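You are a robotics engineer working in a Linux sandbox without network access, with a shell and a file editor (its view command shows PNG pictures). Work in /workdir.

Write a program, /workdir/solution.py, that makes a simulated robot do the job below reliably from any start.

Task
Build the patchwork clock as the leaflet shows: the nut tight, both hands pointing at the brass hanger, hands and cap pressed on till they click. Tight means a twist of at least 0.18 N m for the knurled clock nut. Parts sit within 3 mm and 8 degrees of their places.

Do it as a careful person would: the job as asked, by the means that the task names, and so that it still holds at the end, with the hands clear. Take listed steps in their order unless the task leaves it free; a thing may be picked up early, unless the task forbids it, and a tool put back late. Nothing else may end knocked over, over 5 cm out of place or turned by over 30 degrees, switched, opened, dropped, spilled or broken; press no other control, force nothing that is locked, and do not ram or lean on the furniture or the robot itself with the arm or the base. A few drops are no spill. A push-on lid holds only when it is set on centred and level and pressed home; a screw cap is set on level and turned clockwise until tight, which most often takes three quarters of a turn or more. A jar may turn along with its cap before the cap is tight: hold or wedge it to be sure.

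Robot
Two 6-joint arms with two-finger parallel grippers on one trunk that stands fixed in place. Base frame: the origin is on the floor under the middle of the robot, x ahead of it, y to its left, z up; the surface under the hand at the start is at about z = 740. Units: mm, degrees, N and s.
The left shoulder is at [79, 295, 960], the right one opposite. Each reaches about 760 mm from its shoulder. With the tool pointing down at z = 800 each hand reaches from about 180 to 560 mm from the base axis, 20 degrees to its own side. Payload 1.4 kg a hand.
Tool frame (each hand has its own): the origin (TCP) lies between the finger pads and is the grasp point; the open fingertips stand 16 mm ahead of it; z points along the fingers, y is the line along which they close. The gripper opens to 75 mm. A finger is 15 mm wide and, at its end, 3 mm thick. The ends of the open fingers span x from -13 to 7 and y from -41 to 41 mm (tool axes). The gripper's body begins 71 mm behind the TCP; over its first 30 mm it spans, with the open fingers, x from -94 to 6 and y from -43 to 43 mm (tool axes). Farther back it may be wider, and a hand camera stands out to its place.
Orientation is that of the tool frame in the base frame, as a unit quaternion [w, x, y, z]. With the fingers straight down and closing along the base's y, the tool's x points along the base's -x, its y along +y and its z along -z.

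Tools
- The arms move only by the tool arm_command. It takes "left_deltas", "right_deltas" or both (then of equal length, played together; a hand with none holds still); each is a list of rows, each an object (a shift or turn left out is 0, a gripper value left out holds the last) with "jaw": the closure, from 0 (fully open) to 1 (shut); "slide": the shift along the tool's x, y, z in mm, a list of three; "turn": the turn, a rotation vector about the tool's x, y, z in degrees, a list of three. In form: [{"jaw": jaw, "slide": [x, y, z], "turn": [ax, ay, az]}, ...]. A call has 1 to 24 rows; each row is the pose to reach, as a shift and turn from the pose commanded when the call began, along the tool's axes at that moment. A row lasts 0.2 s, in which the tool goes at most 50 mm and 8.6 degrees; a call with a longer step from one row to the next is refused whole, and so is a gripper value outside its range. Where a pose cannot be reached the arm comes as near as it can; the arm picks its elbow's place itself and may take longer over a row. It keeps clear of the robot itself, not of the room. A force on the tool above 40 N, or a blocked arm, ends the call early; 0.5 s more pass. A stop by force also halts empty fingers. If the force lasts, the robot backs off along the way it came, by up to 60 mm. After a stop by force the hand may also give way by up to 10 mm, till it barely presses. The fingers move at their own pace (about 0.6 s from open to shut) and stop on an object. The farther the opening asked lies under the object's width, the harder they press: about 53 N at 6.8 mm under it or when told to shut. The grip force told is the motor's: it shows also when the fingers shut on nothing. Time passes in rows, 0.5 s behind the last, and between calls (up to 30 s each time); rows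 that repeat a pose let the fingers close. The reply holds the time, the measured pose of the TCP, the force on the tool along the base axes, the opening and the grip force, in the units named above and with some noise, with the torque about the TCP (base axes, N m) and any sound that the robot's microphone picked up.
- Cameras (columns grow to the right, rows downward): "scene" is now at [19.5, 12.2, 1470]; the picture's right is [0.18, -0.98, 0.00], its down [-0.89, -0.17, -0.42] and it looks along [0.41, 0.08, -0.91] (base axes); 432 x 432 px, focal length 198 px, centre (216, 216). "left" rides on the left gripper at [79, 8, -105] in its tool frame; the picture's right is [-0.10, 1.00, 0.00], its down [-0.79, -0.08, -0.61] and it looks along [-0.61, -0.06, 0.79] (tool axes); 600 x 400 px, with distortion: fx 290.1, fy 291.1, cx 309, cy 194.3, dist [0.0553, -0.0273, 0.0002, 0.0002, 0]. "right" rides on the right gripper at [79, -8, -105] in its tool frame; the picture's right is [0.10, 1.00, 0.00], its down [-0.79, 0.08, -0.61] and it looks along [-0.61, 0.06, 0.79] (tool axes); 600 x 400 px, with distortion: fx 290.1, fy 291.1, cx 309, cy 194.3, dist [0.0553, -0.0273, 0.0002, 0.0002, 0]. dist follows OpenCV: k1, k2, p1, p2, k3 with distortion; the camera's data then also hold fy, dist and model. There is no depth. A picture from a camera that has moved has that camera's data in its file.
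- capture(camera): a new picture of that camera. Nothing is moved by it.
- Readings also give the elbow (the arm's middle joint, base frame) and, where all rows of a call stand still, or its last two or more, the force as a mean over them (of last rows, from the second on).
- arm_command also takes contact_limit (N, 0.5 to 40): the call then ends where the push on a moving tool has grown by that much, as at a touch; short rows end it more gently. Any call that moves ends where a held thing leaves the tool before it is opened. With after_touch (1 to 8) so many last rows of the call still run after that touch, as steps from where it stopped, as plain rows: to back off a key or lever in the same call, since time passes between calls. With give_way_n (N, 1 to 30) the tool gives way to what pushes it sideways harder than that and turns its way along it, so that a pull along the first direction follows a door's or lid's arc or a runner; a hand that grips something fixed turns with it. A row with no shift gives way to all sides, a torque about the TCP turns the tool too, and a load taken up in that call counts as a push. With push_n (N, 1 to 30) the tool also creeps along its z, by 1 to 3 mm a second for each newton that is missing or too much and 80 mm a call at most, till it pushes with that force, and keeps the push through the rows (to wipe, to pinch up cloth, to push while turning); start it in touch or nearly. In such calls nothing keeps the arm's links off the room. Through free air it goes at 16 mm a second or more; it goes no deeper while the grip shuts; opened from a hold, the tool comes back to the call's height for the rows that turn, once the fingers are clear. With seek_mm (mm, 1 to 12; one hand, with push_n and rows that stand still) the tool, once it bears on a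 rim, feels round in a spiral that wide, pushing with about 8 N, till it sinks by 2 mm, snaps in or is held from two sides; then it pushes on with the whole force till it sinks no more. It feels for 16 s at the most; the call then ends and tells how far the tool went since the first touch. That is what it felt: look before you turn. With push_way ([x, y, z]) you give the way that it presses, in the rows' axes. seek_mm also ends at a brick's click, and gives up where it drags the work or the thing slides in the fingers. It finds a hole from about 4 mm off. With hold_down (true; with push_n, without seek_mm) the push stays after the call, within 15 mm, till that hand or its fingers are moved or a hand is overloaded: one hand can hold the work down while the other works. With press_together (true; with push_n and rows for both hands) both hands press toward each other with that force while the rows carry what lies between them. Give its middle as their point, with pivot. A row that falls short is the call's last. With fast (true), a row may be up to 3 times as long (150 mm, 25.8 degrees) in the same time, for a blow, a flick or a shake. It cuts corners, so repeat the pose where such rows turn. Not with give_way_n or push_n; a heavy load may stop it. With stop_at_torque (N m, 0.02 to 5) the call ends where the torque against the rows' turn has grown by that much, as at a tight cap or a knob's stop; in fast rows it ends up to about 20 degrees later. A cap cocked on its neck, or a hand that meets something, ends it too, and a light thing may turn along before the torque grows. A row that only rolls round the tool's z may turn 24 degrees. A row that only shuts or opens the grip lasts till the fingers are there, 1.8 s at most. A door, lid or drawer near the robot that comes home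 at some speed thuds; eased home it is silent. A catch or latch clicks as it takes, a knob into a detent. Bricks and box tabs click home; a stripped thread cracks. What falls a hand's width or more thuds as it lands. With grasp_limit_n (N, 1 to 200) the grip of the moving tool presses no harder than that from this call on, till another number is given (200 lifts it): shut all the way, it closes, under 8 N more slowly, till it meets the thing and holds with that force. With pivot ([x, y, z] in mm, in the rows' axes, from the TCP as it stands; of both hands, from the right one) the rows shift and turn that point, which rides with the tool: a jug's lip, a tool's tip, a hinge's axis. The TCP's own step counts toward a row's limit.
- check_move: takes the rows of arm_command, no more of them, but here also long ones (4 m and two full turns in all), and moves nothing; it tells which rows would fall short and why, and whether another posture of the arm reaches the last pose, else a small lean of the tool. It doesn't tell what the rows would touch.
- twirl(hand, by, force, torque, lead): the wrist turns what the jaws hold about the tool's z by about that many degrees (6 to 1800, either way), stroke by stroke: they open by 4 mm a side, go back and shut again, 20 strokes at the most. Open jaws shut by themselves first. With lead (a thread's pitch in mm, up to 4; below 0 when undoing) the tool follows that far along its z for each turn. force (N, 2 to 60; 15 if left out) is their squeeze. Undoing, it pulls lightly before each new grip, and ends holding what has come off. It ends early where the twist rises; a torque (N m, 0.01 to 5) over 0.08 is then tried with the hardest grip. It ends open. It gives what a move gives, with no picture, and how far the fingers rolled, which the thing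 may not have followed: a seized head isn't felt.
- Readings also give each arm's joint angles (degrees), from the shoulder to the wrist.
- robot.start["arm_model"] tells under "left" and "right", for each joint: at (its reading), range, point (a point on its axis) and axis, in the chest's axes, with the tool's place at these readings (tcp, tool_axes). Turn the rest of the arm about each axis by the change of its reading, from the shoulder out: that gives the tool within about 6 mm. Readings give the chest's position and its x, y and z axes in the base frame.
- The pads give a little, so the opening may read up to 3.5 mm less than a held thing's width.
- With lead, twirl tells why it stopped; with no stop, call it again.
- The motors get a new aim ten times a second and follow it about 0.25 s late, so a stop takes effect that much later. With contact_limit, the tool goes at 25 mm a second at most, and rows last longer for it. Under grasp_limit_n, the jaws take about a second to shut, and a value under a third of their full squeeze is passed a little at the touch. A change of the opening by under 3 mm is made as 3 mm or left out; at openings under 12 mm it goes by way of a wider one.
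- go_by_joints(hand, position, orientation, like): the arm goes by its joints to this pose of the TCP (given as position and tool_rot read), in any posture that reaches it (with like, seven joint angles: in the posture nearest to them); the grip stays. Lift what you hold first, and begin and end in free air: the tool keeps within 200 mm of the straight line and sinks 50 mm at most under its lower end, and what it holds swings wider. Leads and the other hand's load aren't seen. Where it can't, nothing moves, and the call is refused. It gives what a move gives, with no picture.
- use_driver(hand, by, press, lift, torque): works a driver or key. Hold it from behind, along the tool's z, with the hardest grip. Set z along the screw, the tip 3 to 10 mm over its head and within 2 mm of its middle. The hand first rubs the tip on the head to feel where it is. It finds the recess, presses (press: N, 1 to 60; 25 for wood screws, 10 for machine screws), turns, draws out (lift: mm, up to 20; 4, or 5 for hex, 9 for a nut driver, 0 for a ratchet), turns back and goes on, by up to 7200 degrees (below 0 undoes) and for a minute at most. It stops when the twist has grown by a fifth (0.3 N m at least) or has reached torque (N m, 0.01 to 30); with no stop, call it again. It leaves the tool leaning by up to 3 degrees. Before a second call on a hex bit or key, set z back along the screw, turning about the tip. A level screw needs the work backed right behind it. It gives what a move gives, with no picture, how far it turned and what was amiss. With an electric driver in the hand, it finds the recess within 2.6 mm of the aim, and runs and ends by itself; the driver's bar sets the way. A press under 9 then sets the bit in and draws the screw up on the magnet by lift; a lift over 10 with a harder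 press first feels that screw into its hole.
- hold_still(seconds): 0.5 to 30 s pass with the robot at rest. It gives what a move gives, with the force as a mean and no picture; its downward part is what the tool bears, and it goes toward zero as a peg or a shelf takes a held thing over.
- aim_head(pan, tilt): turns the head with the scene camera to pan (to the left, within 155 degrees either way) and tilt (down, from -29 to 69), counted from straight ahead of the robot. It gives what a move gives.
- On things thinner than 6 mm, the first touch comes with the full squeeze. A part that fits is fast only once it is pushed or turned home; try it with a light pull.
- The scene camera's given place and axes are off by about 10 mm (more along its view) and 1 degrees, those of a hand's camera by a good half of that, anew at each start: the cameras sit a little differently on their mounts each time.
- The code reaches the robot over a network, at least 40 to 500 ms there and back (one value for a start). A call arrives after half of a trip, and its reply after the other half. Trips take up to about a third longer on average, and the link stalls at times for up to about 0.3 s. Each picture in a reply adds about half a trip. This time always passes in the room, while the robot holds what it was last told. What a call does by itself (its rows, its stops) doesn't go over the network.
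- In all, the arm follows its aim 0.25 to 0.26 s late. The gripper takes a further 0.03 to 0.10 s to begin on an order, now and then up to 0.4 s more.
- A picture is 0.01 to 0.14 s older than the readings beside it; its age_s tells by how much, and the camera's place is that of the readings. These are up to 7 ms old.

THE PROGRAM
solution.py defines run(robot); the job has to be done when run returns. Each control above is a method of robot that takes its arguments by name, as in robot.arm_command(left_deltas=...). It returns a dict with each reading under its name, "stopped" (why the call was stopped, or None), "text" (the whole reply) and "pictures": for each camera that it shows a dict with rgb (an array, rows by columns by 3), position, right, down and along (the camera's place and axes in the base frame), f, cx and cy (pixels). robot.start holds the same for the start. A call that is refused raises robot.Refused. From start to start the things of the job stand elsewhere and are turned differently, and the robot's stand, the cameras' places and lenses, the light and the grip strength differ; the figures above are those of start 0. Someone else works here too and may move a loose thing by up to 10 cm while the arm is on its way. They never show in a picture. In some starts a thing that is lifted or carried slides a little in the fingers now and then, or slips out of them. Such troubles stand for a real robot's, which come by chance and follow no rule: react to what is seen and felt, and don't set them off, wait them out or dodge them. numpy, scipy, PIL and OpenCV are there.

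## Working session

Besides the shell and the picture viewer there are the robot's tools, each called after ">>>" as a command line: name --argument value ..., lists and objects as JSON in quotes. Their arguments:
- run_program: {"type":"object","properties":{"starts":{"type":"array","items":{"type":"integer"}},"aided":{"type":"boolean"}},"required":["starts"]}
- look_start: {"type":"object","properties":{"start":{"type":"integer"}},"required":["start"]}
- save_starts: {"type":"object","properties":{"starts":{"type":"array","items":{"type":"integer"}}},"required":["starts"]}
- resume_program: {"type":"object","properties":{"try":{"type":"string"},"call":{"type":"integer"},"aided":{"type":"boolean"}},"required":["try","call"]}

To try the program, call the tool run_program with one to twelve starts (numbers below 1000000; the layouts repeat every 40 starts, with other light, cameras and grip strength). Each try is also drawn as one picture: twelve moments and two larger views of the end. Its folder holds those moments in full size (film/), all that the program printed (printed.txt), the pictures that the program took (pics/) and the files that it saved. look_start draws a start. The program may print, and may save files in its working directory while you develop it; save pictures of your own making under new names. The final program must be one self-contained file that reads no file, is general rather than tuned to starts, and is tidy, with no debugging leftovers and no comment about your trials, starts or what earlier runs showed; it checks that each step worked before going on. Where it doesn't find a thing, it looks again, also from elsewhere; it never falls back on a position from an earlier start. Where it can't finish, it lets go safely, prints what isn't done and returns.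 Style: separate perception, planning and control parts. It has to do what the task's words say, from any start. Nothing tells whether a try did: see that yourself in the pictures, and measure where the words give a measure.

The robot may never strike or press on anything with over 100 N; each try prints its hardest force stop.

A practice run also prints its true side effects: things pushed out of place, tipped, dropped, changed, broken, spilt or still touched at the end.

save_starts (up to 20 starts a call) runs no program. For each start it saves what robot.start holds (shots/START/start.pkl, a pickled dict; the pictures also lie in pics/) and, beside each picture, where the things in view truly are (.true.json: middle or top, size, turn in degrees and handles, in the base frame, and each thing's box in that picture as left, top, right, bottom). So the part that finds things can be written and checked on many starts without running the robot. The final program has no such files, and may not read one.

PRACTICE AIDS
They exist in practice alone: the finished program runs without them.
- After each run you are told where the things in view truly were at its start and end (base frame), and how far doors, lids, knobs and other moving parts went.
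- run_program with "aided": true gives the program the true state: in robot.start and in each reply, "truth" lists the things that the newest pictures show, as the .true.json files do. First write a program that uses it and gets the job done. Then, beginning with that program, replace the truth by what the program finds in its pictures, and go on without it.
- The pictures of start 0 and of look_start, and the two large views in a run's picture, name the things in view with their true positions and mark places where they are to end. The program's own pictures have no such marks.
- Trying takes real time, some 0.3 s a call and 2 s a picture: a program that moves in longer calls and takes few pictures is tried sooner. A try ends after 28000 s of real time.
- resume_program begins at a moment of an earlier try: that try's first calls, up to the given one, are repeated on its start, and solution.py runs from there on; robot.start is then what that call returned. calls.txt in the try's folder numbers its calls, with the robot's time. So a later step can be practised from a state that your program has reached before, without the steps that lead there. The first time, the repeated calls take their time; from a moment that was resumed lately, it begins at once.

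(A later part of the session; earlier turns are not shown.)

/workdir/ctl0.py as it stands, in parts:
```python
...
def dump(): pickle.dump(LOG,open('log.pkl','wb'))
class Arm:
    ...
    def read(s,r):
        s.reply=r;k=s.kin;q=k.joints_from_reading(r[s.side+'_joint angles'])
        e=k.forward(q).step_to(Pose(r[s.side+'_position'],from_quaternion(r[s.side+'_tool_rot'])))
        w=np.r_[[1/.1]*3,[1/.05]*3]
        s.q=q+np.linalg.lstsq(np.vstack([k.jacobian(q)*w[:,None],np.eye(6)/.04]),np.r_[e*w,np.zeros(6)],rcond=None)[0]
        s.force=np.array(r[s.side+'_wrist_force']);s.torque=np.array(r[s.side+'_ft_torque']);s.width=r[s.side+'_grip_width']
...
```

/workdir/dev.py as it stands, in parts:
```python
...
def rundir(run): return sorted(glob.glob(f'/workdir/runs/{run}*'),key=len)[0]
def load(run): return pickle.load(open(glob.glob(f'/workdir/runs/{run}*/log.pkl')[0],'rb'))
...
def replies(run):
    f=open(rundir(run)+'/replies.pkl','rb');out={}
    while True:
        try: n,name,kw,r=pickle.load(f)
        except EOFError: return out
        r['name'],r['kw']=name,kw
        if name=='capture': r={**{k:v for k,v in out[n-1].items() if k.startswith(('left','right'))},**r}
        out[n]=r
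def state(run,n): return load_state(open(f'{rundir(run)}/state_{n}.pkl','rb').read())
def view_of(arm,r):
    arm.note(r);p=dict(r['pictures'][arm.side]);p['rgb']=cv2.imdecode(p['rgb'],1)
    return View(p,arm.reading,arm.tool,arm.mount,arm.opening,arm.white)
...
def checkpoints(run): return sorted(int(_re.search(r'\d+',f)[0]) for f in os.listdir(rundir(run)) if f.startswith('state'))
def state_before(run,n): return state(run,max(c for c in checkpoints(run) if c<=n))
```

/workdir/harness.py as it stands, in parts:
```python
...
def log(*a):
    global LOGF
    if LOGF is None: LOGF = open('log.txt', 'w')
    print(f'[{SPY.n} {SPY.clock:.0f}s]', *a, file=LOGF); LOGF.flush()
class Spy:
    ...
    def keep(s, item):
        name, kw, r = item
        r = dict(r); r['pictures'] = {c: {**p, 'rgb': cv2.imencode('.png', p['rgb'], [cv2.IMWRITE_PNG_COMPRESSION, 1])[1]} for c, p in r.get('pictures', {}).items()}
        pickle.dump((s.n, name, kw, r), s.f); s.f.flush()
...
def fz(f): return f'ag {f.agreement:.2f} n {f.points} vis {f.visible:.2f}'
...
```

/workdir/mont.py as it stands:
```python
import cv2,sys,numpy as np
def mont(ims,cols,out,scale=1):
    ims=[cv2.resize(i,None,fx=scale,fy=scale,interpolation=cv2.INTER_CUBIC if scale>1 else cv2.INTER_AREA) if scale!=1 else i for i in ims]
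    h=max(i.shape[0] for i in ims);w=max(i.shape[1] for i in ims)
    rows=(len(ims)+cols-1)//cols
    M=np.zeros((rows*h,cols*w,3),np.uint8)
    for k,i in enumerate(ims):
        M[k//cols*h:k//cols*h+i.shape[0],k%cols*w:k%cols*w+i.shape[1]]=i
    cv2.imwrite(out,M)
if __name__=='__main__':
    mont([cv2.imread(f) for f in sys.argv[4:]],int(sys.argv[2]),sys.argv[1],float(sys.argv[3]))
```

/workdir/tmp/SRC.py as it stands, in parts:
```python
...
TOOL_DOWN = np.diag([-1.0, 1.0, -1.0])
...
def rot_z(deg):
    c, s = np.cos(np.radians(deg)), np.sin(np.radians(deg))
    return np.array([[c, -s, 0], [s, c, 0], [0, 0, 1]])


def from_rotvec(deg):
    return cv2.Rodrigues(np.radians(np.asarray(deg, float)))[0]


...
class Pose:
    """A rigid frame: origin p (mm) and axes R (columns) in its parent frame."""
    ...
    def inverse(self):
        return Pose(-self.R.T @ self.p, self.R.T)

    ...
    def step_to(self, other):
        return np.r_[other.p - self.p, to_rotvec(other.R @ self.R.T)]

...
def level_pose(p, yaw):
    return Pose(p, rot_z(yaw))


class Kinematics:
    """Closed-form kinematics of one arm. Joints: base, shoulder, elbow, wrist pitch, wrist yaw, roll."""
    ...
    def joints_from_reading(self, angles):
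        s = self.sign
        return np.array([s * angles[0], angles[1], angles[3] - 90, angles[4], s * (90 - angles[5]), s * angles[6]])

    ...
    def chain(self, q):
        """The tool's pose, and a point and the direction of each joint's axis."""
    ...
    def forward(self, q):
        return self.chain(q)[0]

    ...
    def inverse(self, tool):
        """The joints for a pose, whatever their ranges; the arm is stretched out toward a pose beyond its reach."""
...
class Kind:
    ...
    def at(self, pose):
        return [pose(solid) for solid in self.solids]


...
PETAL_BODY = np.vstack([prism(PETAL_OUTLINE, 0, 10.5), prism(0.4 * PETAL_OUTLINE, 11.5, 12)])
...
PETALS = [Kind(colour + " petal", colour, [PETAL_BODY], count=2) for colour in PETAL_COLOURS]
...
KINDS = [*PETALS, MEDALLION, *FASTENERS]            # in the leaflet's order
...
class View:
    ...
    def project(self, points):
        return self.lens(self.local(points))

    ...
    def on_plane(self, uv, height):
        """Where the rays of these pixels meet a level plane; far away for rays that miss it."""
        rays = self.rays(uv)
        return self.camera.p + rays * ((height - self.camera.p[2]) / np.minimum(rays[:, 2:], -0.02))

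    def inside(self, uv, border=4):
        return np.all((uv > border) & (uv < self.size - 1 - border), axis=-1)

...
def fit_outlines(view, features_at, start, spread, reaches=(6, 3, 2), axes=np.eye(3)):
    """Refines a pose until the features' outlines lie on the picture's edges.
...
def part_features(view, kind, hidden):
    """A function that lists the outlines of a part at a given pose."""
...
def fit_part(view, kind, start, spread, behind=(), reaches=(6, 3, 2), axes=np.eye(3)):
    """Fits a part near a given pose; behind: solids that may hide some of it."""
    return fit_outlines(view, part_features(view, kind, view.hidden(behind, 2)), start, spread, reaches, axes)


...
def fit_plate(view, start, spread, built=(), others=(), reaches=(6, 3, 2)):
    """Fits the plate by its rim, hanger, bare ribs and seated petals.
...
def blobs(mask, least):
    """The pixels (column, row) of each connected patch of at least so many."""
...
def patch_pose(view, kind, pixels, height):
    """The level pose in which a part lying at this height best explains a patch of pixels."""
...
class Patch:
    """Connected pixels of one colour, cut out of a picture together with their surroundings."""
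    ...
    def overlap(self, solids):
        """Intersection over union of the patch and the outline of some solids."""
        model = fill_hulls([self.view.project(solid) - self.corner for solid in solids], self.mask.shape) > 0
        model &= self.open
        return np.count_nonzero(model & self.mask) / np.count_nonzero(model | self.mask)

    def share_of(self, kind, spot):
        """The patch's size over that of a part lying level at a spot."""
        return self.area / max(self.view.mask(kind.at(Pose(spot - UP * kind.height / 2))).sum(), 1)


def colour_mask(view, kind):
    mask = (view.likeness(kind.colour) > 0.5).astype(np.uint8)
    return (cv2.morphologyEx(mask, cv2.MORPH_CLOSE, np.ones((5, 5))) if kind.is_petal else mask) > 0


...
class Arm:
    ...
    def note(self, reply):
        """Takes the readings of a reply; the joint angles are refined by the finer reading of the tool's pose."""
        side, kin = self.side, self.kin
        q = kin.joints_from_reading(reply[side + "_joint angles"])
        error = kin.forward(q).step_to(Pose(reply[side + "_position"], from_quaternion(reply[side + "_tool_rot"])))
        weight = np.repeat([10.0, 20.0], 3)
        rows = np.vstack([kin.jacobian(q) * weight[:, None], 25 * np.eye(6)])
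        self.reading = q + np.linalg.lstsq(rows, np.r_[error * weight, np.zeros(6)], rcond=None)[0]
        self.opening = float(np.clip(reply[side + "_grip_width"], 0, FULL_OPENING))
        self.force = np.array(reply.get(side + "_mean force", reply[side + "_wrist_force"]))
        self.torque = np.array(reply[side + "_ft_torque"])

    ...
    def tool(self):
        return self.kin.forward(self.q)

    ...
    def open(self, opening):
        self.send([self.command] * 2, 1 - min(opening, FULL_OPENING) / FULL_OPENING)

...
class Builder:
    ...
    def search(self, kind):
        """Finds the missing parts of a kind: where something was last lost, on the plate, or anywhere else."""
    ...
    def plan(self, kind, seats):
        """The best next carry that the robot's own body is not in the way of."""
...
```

```bash
cd /workdir; grep -n "no longer there" runs/036_start*/log.txt | cut -c1-150; cat > tsp.py <<'EOF'
from dev import *
import sys
run=sys.argv[1]; R=replies(run)
for n in map(int,sys.argv[2].split(',')):
    b=state_before(run,n); r=R[n]; side=r['kw']['camera']; arm=[a for a in b.arms if a.side==side][0]
    v=view_of(arm,r)
    kind=[k for k in KINDS if k.name.startswith(sys.argv[3])][0]
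    hidden=v.hidden(); feats=part_features(v,kind,hidden)
    print(n,'tool',arm.tool.p,'q',arm.q, [(p.pose.p,round(p.pose.yaw)) for p in b.scene.loose if p.kind is kind], [(t['centre'],t['yaw']+90) for t in r.get('truth',[]) if kind.colour in t['name']])
    for pixels in blobs(colour_mask(v,kind)&~hidden,12):
        spot=v.on_plane(pixels.mean(0),740+kind.height)[0]
        patch=Patch(v,pixels,hidden)
        start=max(patch_pose(v,kind,pixels,740),key=lambda pose:patch.overlap(kind.at(pose)))
        fit=fit_outlines(v,feats,start,[10,10,kind.depth_spread,.3,.3,30],(8,4,2,2))
        print('  blob',len(pixels),spot,'share %.2f'%patch.share_of(kind,spot),'ov %.2f'%patch.overlap(kind.at(fit.pose)),fz(fit),fit.pose.p,round(fit.pose.yaw))
EOF
python tsp.py 036_start4 871,886,921,934 purple
```

```text
runs/036_start10/log.txt:1492:[770 1422s] TROUBLE in sight_part the pink petal is no longer there
runs/036_start12/log.txt:721:[409 915s] TROUBLE in sight_part the green petal is no longer there
runs/036_start12/log.txt:1455:[736 1570s] TROUBLE in sight_part the pink petal is no longer there
runs/036_start4/log.txt:1694:[800 1628s] TROUBLE in sight_part the blue petal is no longer there
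runs/036_start4/log.txt:1857:[871 1776s] TROUBLE in sight_part the purple petal is no longer there
runs/036_start4/log.txt:1920:[886 1826s] TROUBLE in sight_part the purple petal is no longer there
runs/036_start4/log.txt:2004:[921 1914s] TROUBLE in sight_part the purple petal is no longer there
runs/036_start4/log.txt:2065:[934 1952s] TROUBLE in sight_part the purple petal is no longer there
runs/036_start5/log.txt:1380:[671 1472s] TROUBLE in sight_part the purple petal is no longer there
871 tool [ 243.93 -104.87  799.2 ] q [-65.18  57.7  -29.85  61.95  -0.3   -2.82] [(array([229.13, -96.21, 740.  ]), -47)] [([357.0, 39.0, 770.0], 250.0), ([228.0, -96.0, 746.0], -47.0)]
  blob 4983 [234.14 -99.91 752.  ] share 0.84 ov 0.87 ag 0.97 n 117 vis 1.00 [232.8  -99.27 745.41] -47
886 tool [ 240.65 -108.49  800.35] q [-63.06  56.33 -27.44  60.96  -0.56 -30.67] [(array([230.59, -96.84, 740.  ]), -47)] [([357.0, 39.0, 770.0], 250.0), ([228.0, -96.0, 746.0], -47.0)]
  blob 4894 [ 234.05 -100.71  752.  ] share 0.85 ov 0.88 ag 0.98 n 118 vis 1.00 [232.82 -99.06 746.35] -48
921 tool [287.76 -79.63 804.87] q [-58.71  37.7    5.3   27.11  -3.67  10.65] [(array([288.25, -82.68, 740.  ]), 20)] [([357.0, 39.0, 770.0], 250.0), ([286.0, -85.0, 746.0], 20.0)]
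  blob 4825 [293.81 -84.8  752.  ] share 0.87 ov 0.90 ag 0.87 n 101 vis 1.00 [290.95 -89.06 745.04] 20
934 tool [288.87 -79.03 804.83] q [-58.52  37.77   5.16  27.25  -3.67  10.34] [(array([287.9, -84.9, 740. ]), 20)] [([357.0, 39.0, 770.0], 250.0), ([286.0, -85.0, 746.0], 20.0)]
  blob 4819 [294.05 -84.77 752.  ] share 0.87 ov 0.90 ag 0.90 n 104 vis 1.00 [291.23 -89.01 745.04] 20
```

```bash
cd /workdir; cat > tsz.py <<'EOF'
import re,glob,numpy as np
np.set_printoptions(precision=1,suppress=True,linewidth=200)
for d in sorted(glob.glob('runs/036_start*'),key=lambda s:int(s.split('start')[1])):
    L=open(d+'/log.txt').read().splitlines(); rows=[]
    for l in L:
        if ' offsets ' in l: print(d, l[:260])
        if ' PLAN (' in l: plan=l
        if '  sight [' in l and 'petal' in plan:
            v=np.array(re.search(r'\[([^\]]*)\]$',l)[1].split(),float)
            q=np.array(re.search(r"'q', array\(\[([^\]]*)\]",plan)[1].split(','),float)
            rows.append((plan.split("'")[3],q,v[2]))
    for s in ('left','right'):
        print('  ',s,' '.join('(%d,%d):%.1f'%(q[0],q[1],z) for a,q,z in sorted(rows,key=lambda r:r[1][1]) if a==s))
EOF
python tsz.py
```

```text
runs/036_start0 [73 171s] offsets [array([-1.01, -0.12, -0.52, -2.87, -0.43, -2.77]), array([-2.62,  0.14,  0.38,  0.81,  1.51,  0.14])] plate [491.66 111.86 763.5 ] -1.8704587565144104
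   left (2,20):0.3 (-21,22):-0.5 (11,25):-0.4 (-39,30):0.7 (20,31):1.4 (-46,37):2.5 (-45,38):1.1 (-45,41):1.8 (34,41):3.1 (-1,50):0.4 (2,56):0.7 (20,58):1.2 (-45,62):3.3
   right (-8,14):-1.8 (7,37):-2.4 (13,42):-1.9 (20,44):-0.4 (20,45):0.9 (24,54):-0.9 (20,70):-0.8
runs/036_start1 [75 182s] offsets [array([-0.41,  0.2 , -0.37, -0.86,  0.17,  1.94]), array([-0.47,  0.38, -0.42,  0.53, -1.42,  2.29])] plate [383.39 -13.73 763.5 ] 1.8146617052642247
   left (7,8):0.5 (-33,18):0.2 (-6,21):-0.8 (-1,27):-0.3 (-19,27):-0.3 (10,28):0.3 (14,36):-0.3 (-8,56):-0.3
   right (18,20):-0.3 (22,24):-0.6 (10,24):-0.3 (-13,31):-0.8 (15,36):-0.8 (15,36):-1.0 (-26,38):-0.1 (63,50):2.3 (-8,57):-1.0 (-11,59):-1.4 (14,68):-0.9
runs/036_start2 [73 181s] offsets [array([-1.97,  0.18, -0.16, -1.47,  2.52,  2.16]), array([-1.3 ,  1.  , -0.55,  1.55,  0.38, -4.21])] plate [328.81  81.04 763.5 ] 175.63513322949134
   left (-22,20):-0.7 (22,29):-0.7 (-11,31):-1.0 (-10,32):-1.0 (-9,46):-0.1 (-62,50):4.2 (-26,58):-0.5 (-55,58):3.0 (-55,59):3.4 (-54,59):3.0
   right (45,21):-0.1 (-19,26):-2.2 (32,27):1.6 (30,29):1.2 (31,29):3.3 (33,29):-2.1 (-3,45):-4.4 (6,51):-4.3
runs/036_start3 [72 166s] offsets [array([ 1.23,  0.11, -0.75, -1.13, -1.3 ,  3.05]), array([ 0.74, -0.01,  0.24, -2.98, -1.43,  2.79])] plate [515.99 159.71 763.5 ] -89.04215547848393
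   left (7,12):-0.5 (-23,20):0.8 (4,27):0.3 (30,29):2.0 (-41,31):2.3 (-50,33):3.6 (-50,34):3.7 (-50,34):3.3 (-48,40):3.9 (12,41):1.1 (-56,49):4.8 (16,57):2.0 (11,70):2.4
   right (-7,7):-2.3 (50,36):-0.5 (3,47):-2.5 (24,58):-1.3 (8,71):-1.4
runs/036_start4 [72 171s] offsets [array([-0.33,  0.01, -0.27, -1.27,  1.63, -1.14]), array([-0.48,  0.41, -0.12, -0.86, -0.1 ,  0.85])] plate [387.32 107.22 763.5 ] -0.7037379082965314
   left (4,14):0.2 (-6,27):0.0 (21,32):0.3 (20,32):0.2 (11,35):0.8 (-42,36):1.6 (-58,36):4.8 (0,40):0.3 (5,41):0.5 (23,47):0.5 (-49,52):2.8 (-17,52):0.8 (-18,52):0.9 (-31,59):2.0 (-55,61):4.8 (-36,61):3.2 (-55,62):4.9 (-16,65):0.5
   right (49,27):-0.2 (49,28):-1.1 (31,32):-1.9 (20,37):-2.5 (7,46):-3.1 (35,67):-0.8 (38,68):-0.4 (38,69):-0.4
runs/036_start5 [73 181s] offsets [array([-1.36, -0.05, -0.31, -4.11,  0.31, -2.  ]), array([-2.67,  0.27,  0.08,  0.18,  1.31,  0.55])] plate [408.53  51.97 763.5 ] 7.943780786389403
   left (-5,23):-1.6 (-10,27):-1.6 (-10,28):-1.4 (0,36):-1.1 (17,39):-0.9 (-9,61):-0.9 (-20,67):1.3 (12,67):0.8 (12,68):0.6 (-6,71):1.1 (11,71):1.0
   right (-29,19):-1.4 (37,25):-0.6 (27,27):-0.3 (11,31):-1.5 (22,33):0.3 (25,53):-0.1 (24,55):-0.4 (-9,66):-2.5 (19,67):-0.5
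runs/036_start6 [74 198s] offsets [array([ 2.69,  0.54, -0.46,  1.41, -1.34, -1.21]), array([ 0.97,  0.05,  0.14, -2.98,  0.31, -1.21])] plate [484.91  85.87 763.5 ] 1.300845759605254
   left (32,20):0.6 (2,26):0.4 (-44,28):2.4 (0,31):0.0 (-51,51):3.8 (-50,54):2.5 (-58,54):4.8 (16,56):0.3 (15,60):-1.5 (-2,63):-0.7 (-41,64):3.7
   right (40,32):-0.2 (20,44):-2.3 (26,65):-2.1 (1,68):-2.6 (6,69):-2.6
runs/036_start8 [148 358s] offsets [array([ 0.82,  0.39, -0.17,  2.31, -1.15,  5.5 ]), array([ 1.15,  0.39, -0.26,  1.09, -2.07,  0.66])] plate [466.11 127.66 763.5 ] 96.33585460918303
   left (-12,8):1.0 (31,14):0.8 (41,16):1.2 (41,17):1.2 (15,19):1.7 (30,22):-1.2 (2,23):1.2 (3,33):1.0 (3,34):0.8 (-58,35):3.4 (7,36):0.5 (-49,37):2.2 (-4,46):0.5 (-57,54):4.1 (17,55):0.3 (-56,56):3.2 (13,63):0.2 (-45,65):2.8
   right (51,30):1.4 (11,46):-1.3
runs/036_start9 [73 167s] offsets [array([-1.46,  0.19, -0.58, -2.61, -0.74, -1.45]), array([-2.38,  0.32,  0.37,  1.77, -1.32,  0.57])] plate [399.83  -0.7  763.5 ] 0.64446497499429
   left (-24,18):-0.9 (-31,19):-0.2 (0,19):-0.3 (-10,19):-0.7 (-10,24):-1.5 (-50,25):0.2 (0,31):-0.5 (-26,32):-0.5 (-10,48):-0.6 (-25,67):0.3
   right (-1,10):-0.8 (-4,22):-1.1 (-10,27):-1.0 (-7,28):-1.0 (23,33):-0.4 (-5,34):-1.6 (-17,39):-1.3 (-1,41):-1.8 (21,56):-0.5
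runs/036_start10 [75 177s] offsets [array([-0.72,  0.16, -0.51, -3.09,  1.71,  1.95]), array([-1.19,  0.31, -0.28, -1.83,  1.07,  1.82])] plate [393.6   24.36 763.5 ] -0.6138708872318858
   left (-4,15):-1.9 (18,16):-0.8 (-36,21):-0.8 (-10,22):-1.8 (5,25):-1.7 (-16,27):-0.9 (-7,28):-2.4 (-13,28):-1.5 (-60,49):3.8 (-24,51):0.0 (5,60):-0.5
   right (38,12):0.1 (22,17):-1.0 (-34,21):-1.8 (46,23):0.7 (23,26):-1.3 (-35,29):-1.5 (58,57):2.7 (3,59):-2.5
runs/036_start12 [73 186s] offsets [array([ 0.97,  0.29,  0.04,  3.42, -0.49,  0.93]), array([ 0.85,  0.1 ,  0.13,  1.63, -1.17, -2.15])] plate [453.21 160.37 763.5 ] -4.651366409272026
   left (0,13):0.5 (13,15):0.9 (-18,17):2.3 (1,21):-0.5 (-43,26):2.7 (7,27):1.0 (-43,29):3.9 (-42,29):2.7 (43,36):1.3 (9,36):0.2 (-45,37):3.4 (-50,40):4.8 (-50,43):4.9 (-42,46):3.2 (9,49):-0.6 (32,53):1.4 (-6,57):-0.2 (4,58):0.6 (-6,65):0.2 (-28,75):2.3
   right (-8,43):-0.7 (25,60):0.8 (26,61):0.6
runs/036_start15 [73 168s] offsets [array([ 0.35, -0.07,  0.51,  2.54,  0.86, -4.08]), array([ 0.35, -0.24,  0.78,  1.74, -1.37,  3.25])] plate [521.11 125.75 763.5 ] 0.025301576403392298
   left (2,21):0.1 (14,52):0.4 (16,66):1.6
   right (-10,45):-0.0 (24,58):0.5
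```

```bash
cd /workdir; cat > tkin1.py <<'EOF'
from dev import *
import sys
def collect(run):
    R=replies(run); cps=checkpoints(run); b=state(run,cps[0]); out=[]
    L=open(rundir(run)+'/log.txt').read()
    hover=set(int(m) for m in re.findall(r'\[(\d+) \d+s\]  sight \[',L))|set(int(m) for m in re.findall(r'\[(\d+) \d+s\] TROUBLE in sight_part',L))
    caps=[n for n in R if R[n]['name']=='capture' and (n<=cps[0] or n in hover or n-2 in hover)]
    for n in caps:
        r=R[n]; arm=[a for a in b.arms if a.side==r['kw']['camera']][0]; v=view_of(arm,r)
        for t in r.get('truth',[]):
            c=np.array(t['centre'],float)
            if 'plate' in t['name']:
                if n>cps[0]: continue
                y=t['yaw']+90; P=level_pose([*(c[:2]-15*rot_z(y)[:2,0]),763.5],y)
                f=fit_plate(v,P,[20,20,20,5,5,5],(),(),(16,8,5,3,2))
                if f.agreement>.7 and f.visible>.5: out.append((arm.side,n,'plate',v.reading,v.tool.inverse()@f.pose,P,f.information,v.tool.R,v.camera.p))
                continue
            k=[k for k in PETALS if k.colour in t['name']]
            if not k or abs(c[2]-746)>.6 or t['tilt']>1 or np.linalg.norm(c-v.camera.p)>260: continue
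            P=level_pose([c[0],c[1],740],t['yaw']+90)
            if not v.inside(v.project(P(PETAL_BODY))).all(): continue
            f=fit_part(v,k[0],P,[10,10,10,2,2,10],(),(14,8,4,2,2))
            if f.agreement>.8 and f.visible>.8: out.append((arm.side,n,'petal',v.reading,v.tool.inverse()@f.pose,P,f.information,v.tool.R,v.camera.p))
    return [(s,n,w,q,(a.p,a.R),(p.p,p.R),i,tr,cp) for s,n,w,q,a,p,i,tr,cp in out]
for s in sys.argv[1:]:
    o=collect('036_start'+s); print(s,len(o)); pickle.dump(o,open(f'tmp/kin_{s}.pkl','wb'))
EOF
(python tkin1.py 0 1 2 3 4 5 &  python tkin1.py 6 8 9 10 12 15; wait) 2>&1 | tail -20
```

```text
0 27
1 54
2 50
3 53
4 71
5 26
6 34
8 64
9 26
10 41
12 44
15 31
```

```bash
cd /workdir; cat > tkin2.py <<'EOF'
from dev import *
import sys
S=[0,1,2,3,4,5,6,8,9,10,12,15]
D={s:pickle.load(open(f'tmp/kin_{s}.pkl','rb')) for s in S}
K={s:Kinematics(s) for s in ('left','right')}
def terms(s,side):
    T=[]
    for sd,n,w,q,a,p,i,tr,cp in D[s]:
        if sd!=side: continue
        a,p=Pose(*a),Pose(*p)
        lever=np.eye(6); lever[:3,3:]=np.radians(np.cross(np.eye(3),p.p-cp).T)
        noise=np.linalg.inv(i+1e-3*np.eye(6))*4+lever@np.diag(np.square([.6,.6,.6,.12,.12,.12]))@lever.T+np.diag(np.square([.3,.3,.3,.2,.2,.4]))
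        T.append((q,a,p,np.linalg.inv(np.linalg.cholesky(noise)),w,n))
    return T
def fwd(kin,q,x,model):
    t=kin.forward(q+x[:6])
    if model>=1:
        B=Pose(kin.base); t=B@Pose(x[8:11] if model>=2 else (0,0,0),from_rotvec([x[6],x[7],0]))@B.inverse()@t
    return t
if __name__=='__main__':
  for s in S:
    for side in K:
        T=terms(s,side); line=f'{s:2d} {side:5s} n{len(T):2d}'
        for model in (0,1,2):
            def res(x): return np.concatenate([W@p.step_to(fwd(K[side],q,x,model)@a) for q,a,p,W,w,n in T]+[x[:6]/3,x[6:8]/3,x[8:]/10])
            f=least_squares(res,np.zeros(11),loss='soft_l1',f_scale=2)
            e=np.array([p.step_to(fwd(K[side],q,f.x,model)@a)[:3] for q,a,p,W,w,n in T if w=='petal']).reshape(-1,3)
            line+=f' | c{2*f.cost/len(T):5.1f} rms {np.sqrt((e**2).mean(0)).round(1)}'+(f' {f.x[6:8 if model==1 else 11].round(1)}' if model else '')
        print(line)
EOF
python tkin2.py 2>&1 | grep -v Warn
```

```text
  line+=f' | c{2*f.cost/len(T):5.1f} rms {np.sqrt((e**2).mean(0)).round(1)}'+(f' {f.x[6:8 if model==1 else 11].round(1)}' if model else '')
  ret = um.true_divide(
 0 left  n10 | c 32.1 rms [1.2 0.7 1.8] | c 29.6 rms [0.9 0.6 0.7] [ 1.4 -0.2] | c  3.7 rms [0.3 1.  0.7] [ -0.1  -1.4 -16.    4.9  -0.6]
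 0 right n17 | c  9.7 rms [1.4 1.3 1.5] | c  8.3 rms [1.3 1.4 1.4] [-0.1 -0.9] | c  6.6 rms [1.2 1.6 1.6] [-0.  -0.9  3.4 -2.7 -1.4]
 1 left  n23 | c  8.3 rms [1.7 1.6 1. ] | c  7.5 rms [1.6 1.4 1. ] [-0.2 -0.5] | c  5.6 rms [1.4 1.7 0.8] [-0.3 -1.2 -4.5  0.5 -0.5]
 1 right n31 | c  6.7 rms [1.5 1.8 1. ] | c  4.8 rms [1.3 1.4 0.5] [ 0.  -0.9] | c  4.6 rms [1.3 1.3 0.6] [ 0.1 -0.9  0.5 -1.1 -0.1]
 2 left  n35 | c 13.1 rms [2.2 2.6 2.2] | c  9.9 rms [2.  2.3 1.3] [-0.3 -1.3] | c  5.3 rms [1.1 2.  0.9] [-0.3 -1.7 -6.7 -2.8 -1.5]
 2 right n15 | c  9.9 rms [0.5 1.6 1.8] | c  5.4 rms [0.6 1.  0.6] [-0.5 -1.4] | c  3.2 rms [0.7 0.7 0.4] [-0.5 -1.1  5.   1.  -0. ]
 3 left  n35 | c 16.6 rms [2.1 2.  1.5] | c 16.5 rms [2.1 1.9 1.4] [0.1 0.1] | c  5.4 rms [0.9 1.8 1. ] [-0.1 -1.1 -8.7  0.4 -0.9]
 3 right n18 | c 29.8 rms [5.5 4.5 2.3] | c 26.9 rms [5.1 2.2 2.4] [-0.6  1.7] | c  5.2 rms [1.6 0.8 0.6] [  0.1  -1.2 -13.8  -4.6   0.3]
 4 left  n47 | c 13.6 rms [2.  1.7 2.1] | c 11.9 rms [2.2 1.7 1.2] [ 0.3 -0.2] | c  6.6 rms [1.5 1.7 0.7] [-0.  -1.1 -6.4 -0.6  1.1]
 4 right n24 | c 10.2 rms [1.9 1.7 1.4] | c  8.8 rms [2.2 1.4 1. ] [ 0.1 -0.8] | c  5.8 rms [1.5 1.5 0.6] [ 0.3 -1.4 -2.9 -3.2  2.8]
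 5 left  n 7 | c 30.6 rms [nan nan nan] | c 27.7 rms [nan nan nan] [1.3 1.7] | c  4.0 rms [nan nan nan] [  0.4   0.1 -18.6   1.   -2.1]
 5 right n19 | c  6.1 rms [1.4 1.3 0.9] | c  3.8 rms [1.  0.7 0.5] [-0.4 -0.6] | c  3.2 rms [1.  0.6 0.5] [-0.2 -0.7  1.2 -2.3 -0.5]
 6 left  n18 | c  9.2 rms [1.2 2.6 1.1] | c  4.6 rms [0.9 1.8 0.8] [ 0.3 -1.2] | c  3.1 rms [0.4 1.5 0.5] [ 0.2 -1.4  2.7  2.5 -3.6]
 6 right n16 | c 28.0 rms [9.1 4.8 4.3] | c 27.6 rms [8.9 4.7 4.5] [-0.   0.5] | c  5.9 rms [5.7 5.6 4.2] [  0.2  -1.8 -13.9  -3.4   0.5]
 8 left  n39 | c 27.3 rms [3.4 5.5 1.6] | c 17.9 rms [1.6 2.8 1.8] [-0.6 -2.4] | c  5.9 rms [1.1 2.5 1. ] [-0.2 -1.1  8.5 -1.7 -2.9]
 8 right n25 | c 10.9 rms [3.5 4.4 1.9] | c  6.5 rms [2.7 2.2 2.1] [ 0.4 -1.6] | c  5.0 rms [2.8 1.1 2.1] [ 0.3 -1.3  4.1 -0.2 -1.7]
 9 left  n14 | c 24.8 rms [2.4 1.5 2.4] | c 23.3 rms [2.3 2.  2.1] [-0.4  1.2] | c  2.9 rms [0.8 0.6 0.2] [ -0.1  -0.7 -12.3   8.3   3.4]
 9 right n12 | c 11.1 rms [2.6 2.  1.3] | c  8.7 rms [2.4 1.8 2.6] [-0.4 -0.9] | c  2.2 rms [0.1 0.3 0.1] [-0.5 -0.8  5.9 -0.7 -4.3]
10 left  n17 | c 30.2 rms [4.7 2.4 2.7] | c 30.1 rms [4.8 2.3 2.7] [0.1 0.1] | c  5.8 rms [1.9 1.8 0.6] [ -0.   -1.  -16.   -1.5   2.1]
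10 right n24 | c 16.5 rms [1.7 3.3 2.5] | c 14.5 rms [1.5 1.6 2.6] [-0.5  0.8] | c  4.7 rms [1.1 1.3 0.7] [-0.1 -0.8 -8.7 -2.7 -1. ]
12 left  n31 | c 37.4 rms [2.5 7.2 1.9] | c 23.3 rms [2.  3.3 1.9] [-0.4 -3.1] | c  5.4 rms [1.3 1.3 0.7] [ 0.1 -1.4 13.7  3.1 -0.4]
12 right n13 | c 13.9 rms [2.8 3.  0.7] | c  7.7 rms [2.3 1.3 0.4] [ 0.2 -2.1] | c  3.9 rms [1.5 0.7 0.7] [ 0.  -1.   5.4  0.4 -3. ]
15 left  n19 | c 22.1 rms [4.3 5.5 0.8] | c 17.4 rms [4.  2.6 1.6] [-0.3 -2.1] | c  3.4 rms [0.4 1.2 1. ] [-0.2 -1.5 10.1  3.3 -1. ]
15 right n12 | c 14.2 rms [2.7 6.2 1.1] | c 11.6 rms [2.3 5.5 0.2] [ 0.3 -1.5] | c  4.2 rms [1.1 1.4 0.3] [ 0.6 -1.2  9.8 -2.9 -3.2]
```

```bash
cd /workdir; cat > tkin3.py <<'EOF'
from tkin2 import *
from scipy.sparse import lil_matrix
G=[(s,side) for s in S for side in K]
TT={g:terms(*g) for g in G}
MASS=np.array([1.0,1.0,1.2])
def moments(kin,q):
    tool,points,axes=kin.chain(q)
    middles=(points[[1,2,4]]+[points[2],points[3],tool.p])/2
    return np.array([MASS[j-1:]@np.cross(axes[j],middles[j-1:]-points[j])[:,2] for j in (1,2)]+[MASS[2]*np.cross(axes[3],middles[2]-points[3])[2]])
MOM={g:[moments(K[g[1]],t[0]) for t in TT[g]] for g in G}
def model(kin,q,x,sh,m):
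    q=q+x[:6]+np.r_[0,-sh[2:5]*m/1000,0,0]
    q=q+np.r_[sh[5]*q[0]/100,0,0,0,0,0]
    t=kin.forward(q); B=Pose(kin.base)
    return B@Pose(x[6:9],from_rotvec([sh[0]*kin.sign,sh[1],0]))@B.inverse()@t
def solve(free,show=False):
    NS=6; sh=np.zeros(NS); X={g:np.zeros(9) for g in G}
    def res(g,x,sh): return np.concatenate([W@p.step_to(model(K[g[1]],q,x,sh,m)@a) for (q,a,p,W,w,n),m in zip(TT[g],MOM[g])]+[x[:6]/3,x[6:]/15])
    for it in range(5):
        H=np.eye(NS)*1e-3; b=np.zeros(NS); keep={}; cost=0
        for g in G:
            r=res(g,X[g],sh); w=(1+(r/2)**2)**-.25 if it else np.ones(len(r))
            A=np.column_stack([(res(g,X[g]+1e-3*e,sh)-r)/1e-3 for e in np.eye(9)])*w[:,None]
            Bm=np.column_stack([(res(g,X[g],sh+1e-3*e)-r)/1e-3 if i in free else 0*r for i,e in enumerate(np.eye(NS))])*w[:,None]
            cost+=(8*(np.sqrt(1+(r/2)**2)-1)).sum(); r=r*w; P=np.linalg.pinv(A); keep[g]=(P,Bm,r)
            Bp=Bm-A@(P@Bm); H+=Bp.T@Bp; b+=Bp.T@r
        d=-np.linalg.solve(H,b); sh+=d
        for g in G: P,Bm,r=keep[g]; X[g]-=P@(r+Bm@d)
    e=np.array([p.step_to(model(K[g[1]],q,X[g],sh,m)@a)[:3] for g in G for (q,a,p,W,w,n),m in zip(TT[g],MOM[g]) if w=='petal'])
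    print(free,'cost %.0f'%cost,'shared',sh,'mad',np.median(abs(e),0)*1.48)
    return sh,X
if __name__=='__main__':
    for free in ([],[1],[0,1],[1,2,3,4],[2,3,4],[0,1,2,3,4,5]): sh,X=solve(free)
    sh,X=solve([0,1,2,3,4,5]); pickle.dump((sh,X),open('tmp/kinfit.pkl','wb'))
    for g in G:
        r=replies('036_start%d'%g[0])[0] if g[1]=='left' else r
        kin=K[g[1]]; q0=kin.joints_from_reading(r[g[1]+'_joint angles'])
        print(g,X[g][:6].round(1),X[g][6:].round(1),'err at start',kin.forward(q0).step_to(model(kin,q0,X[g],sh,moments(kin,q0))).round(1))
EOF
time python tkin3.py 2>&1 | grep -v Warn
```

```text
[] cost 4110 shared [0. 0. 0. 0. 0. 0.] mad [1.22 2.   1.27]
[1] cost 2764 shared [ 0.   -1.11  0.    0.    0.    0.  ] mad [1.13 1.81 0.82]
[0, 1] cost 2753 shared [ 0.06 -1.16  0.    0.    0.    0.  ] mad [1.13 1.83 0.89]
[1, 2, 3, 4] cost 2341 shared [ 0.   -0.99  0.67 -0.27  3.41  0.  ] mad [0.88 1.68 0.84]
[2, 3, 4] cost 3380 shared [ 0.    0.    1.03 -0.55  4.14  0.  ] mad [0.86 1.82 1.29]
[0, 1, 2, 3, 4, 5] cost 2331 shared [-0.05 -0.93  0.64 -0.35  3.51 -0.12] mad [0.89 1.68 0.82]
[0, 1, 2, 3, 4, 5] cost 2331 shared [-0.05 -0.93  0.64 -0.35  3.51 -0.12] mad [0.89 1.68 0.82]
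(0, 'left') [ 0.3 -0.2  0.5 -3.5 -0.8 -3.4] [-15.    3.9  -0.3] err at start [-2.  -2.9  0.1 -1.6 -3.6  3.7]
(0, 'right') [-0.8 -0.1  0.3  1.   2.1  0.4] [ 2.9 -1.6 -3.4] err at start [-0.6  2.8 -0.8  2.4 -0.5 -1.3]
(1, 'left') [-0.1 -0.3  0.6 -1.1 -0.1  1.7] [-3.8 -0.7 -2.1] err at start [-0.8  1.1 -0.9  0.3 -1.6 -1.8]
(1, 'right') [ 0.4 -0.1  0.4  0.2 -1.2  2.8] [ 0.8 -0.5 -2.3] err at start [-1.1 -0.4 -0.3 -1.3 -0.5 -2.4]
(2, 'left') [-0.7  0.   0.1 -1.   2.3  2.1] [-4.8 -3.8 -2.6] err at start [ 0.4 -0.1 -0.9  2.1 -2.1 -2.7]
(2, 'right') [ 0.3  0.5  0.3  1.2  0.5 -3.9] [ 7.6  0.2 -0.6] err at start [ 1.6 -3.5 -1.2 -0.8  1.2  4.1]
(3, 'left') [ 0.3  0.1 -0.3 -1.2 -1.3  3. ] [-8. -0. -3.] err at start [-1.7 -1.4  0.2 -1.4 -1.9 -2.7]
(3, 'right') [ 0.7 -0.   0.2 -2.9 -1.4  3.8] [-12.8  -3.4  -1. ] err at start [-1.1 -4.6 -0.2 -2.1 -3.1 -3.1]
(4, 'left') [-0.3  0.1  0.2 -1.3  1.4 -1.6] [-5.9 -1.1 -1.5] err at start [-0.3 -0.3 -0.1  1.4 -2.   1.3]
(4, 'right') [ 0.3  0.   0.7 -1.1  0.1  1.2] [-1.6 -1.8 -0.3] err at start [ 1.5 -0.6 -0.6 -0.1 -1.3 -0.9]
(5, 'left') [-0.1 -0.1  0.  -4.4  0.3 -2.9] [-19.7   1.9  -3.2] err at start [-4.1 10.4 -2.   2.5 -4.5  2.8]
(5, 'right') [-0.3  0.1  0.4  0.1  1.4  1. ] [ 1.2 -2.7 -2. ] err at start [ 1.5  1.4 -1.8  1.5 -1.1 -1.3]
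(6, 'left') [ 0.8  0.3 -0.2  1.7 -1.6 -1.9] [ 3.7  2.3 -4. ] err at start [-0.  -2.9 -1.1 -2.2 -0.1  2.7]
(6, 'right') [ 0.  -0.3  0.9 -3.4  0.4 -0.7] [-11.9  -2.   -0.8] err at start [-2.6  3.7 -2.   1.5 -3.1  0.8]
(8, 'left') [ 0.4  0.   0.1  2.7 -1.3  5.2] [ 9.3 -2.8 -4.8] err at start [-1.6  1.7  0.2 -0.6  2.2 -4.8]
(8, 'right') [ 0.8 -0.3  0.4  1.  -1.9  0.8] [ 5.1  1.2 -3.3] err at start [ 1.7 -2.8 -2.3 -2.4 -1.3 -0. ]
(9, 'left') [-0.5 -0.1  0.6 -3.3 -0.9 -2.7] [-11.9   7.5   0.2] err at start [ 1.8  5.9 -0.8  0.3 -3.8  2.2]
(9, 'right') [ 0.3  0.3 -0.3  2.5 -1.   1. ] [ 7.2 -2.1 -5. ] err at start [-1.2 -3.  -0.2 -1.2  1.7 -0.7]
(10, 'left') [-0.5 -0.   0.3 -3.5  1.6  1.6] [-14.8  -2.1  -0.2] err at start [-1.4 -5.  -0.9  0.2 -4.4 -2. ]
(10, 'right') [-0.3  0.1 -0.1 -1.6  1.2  2.2] [-9.1 -2.9 -2.1] err at start [-1.  -3.  -1.   0.3 -2.8 -2.4]
(12, 'left') [-0.2  0.3  0.6  3.3 -0.6  0.9] [15.3  3.4 -2.3] err at start [-0.   4.4  0.3  0.3  3.3 -1. ]
(12, 'right') [ 0.2 -0.2  0.1  1.8 -0.9 -1.4] [ 5.4  1.8 -5.1] err at start [-2.   1.6  0.1 -0.2  1.1  1.7]
(15, 'left') [-0.  -0.1  0.9  2.5  0.5 -4.6] [11.2  1.9 -2.1] err at start [-1.8  2.3 -0.   1.3  2.2  4.6]
(15, 'right') [ 0.7 -0.5  0.9  2.  -1.2  3.8] [10.2 -0.9 -4.4] err at start [-0.3  6.1 -0.6 -0.2  1.7 -3.1]
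real	0m32.076s
user	0m30.887s
sys	0m1.017s
```

```bash
cd /workdir; cat > tkin4.py <<'EOF'
from tkin3 import *
sh,X=solve([1])
res=[]
for x in range(250,600,25):
  for y in range(0,500,50):
    for z in (760,800,860,920,980):
        e=[]
        for g in G:
            kin=K[g[1]]; q=kin.inverse(Pose([x,-kin.sign*y,z],TOOL_DOWN))
            e.append(kin.forward(q).step_to(model(kin,q,X[g],sh,np.zeros(3)))[:3]*[1,kin.sign,1])
        e=np.array(e); res.append((np.linalg.norm(e.std(0)),x,y,z,e.mean(0),e.std(0)))
for r in sorted(res,key=lambda r:r[0])[:6]: print(r)
O=np.array([X[g][:6]*[K[g[1]].sign,1,1,1,K[g[1]].sign,K[g[1]].sign] for g in G]); Sft=np.array([X[g][6:]*[1,K[g[1]].sign,1] for g in G])
print('offset mean',O.mean(0),'std',O.std(0)); print('shift mean',Sft.mean(0),'std',Sft.std(0))
A=np.c_[O,np.ones(len(O))]; c=np.linalg.lstsq(A,Sft,rcond=None)[0]; print(c.T,(Sft-A@c).std(0))
EOF
time python tkin4.py 2>&1 | grep -v Warn
```

```text
[1] cost 2764 shared [ 0.   -1.11  0.    0.    0.    0.  ] mad [1.13 1.81 0.82]
(np.float64(1.3471618564735557), 400, 300, 860, array([-0.34, -0.71, -0.1 ]), array([0.87, 0.87, 0.54]))
(np.float64(1.3580804445290264), 425, 300, 860, array([-0.36, -0.67, -0.09]), array([0.85, 0.91, 0.54]))
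(np.float64(1.3654183447339414), 400, 300, 920, array([-0.44, -0.71, -0.08]), array([0.91, 0.87, 0.52]))
(np.float64(1.370222341344692), 375, 300, 920, array([-0.42, -0.75, -0.09]), array([0.91, 0.87, 0.53]))
(np.float64(1.3716427793724548), 375, 300, 860, array([-0.32, -0.75, -0.12]), array([0.9 , 0.87, 0.56]))
(np.float64(1.3989016428554262), 425, 300, 920, array([-0.46, -0.67, -0.07]), array([0.92, 0.91, 0.53]))
offset mean [ 0.1   1.09 -0.09 -0.37 -0.06  0.61] std [0.42 0.26 0.38 2.24 1.22 2.57]
shift mean [-2.51 -1.59 -0.84] std [9.52 2.53 2.19]
[[ 1.93  1.98  4.77  4.05  0.49 -0.09 -2.85]
 [-4.95 -1.15  0.25  0.05 -2.6  -0.72  0.47]
 [ 0.5   5.43  3.77 -0.57  0.07  0.   -6.66]] [0.6  0.78 0.47]
real	0m10.098s
user	0m10.131s
sys	0m0.105s
```

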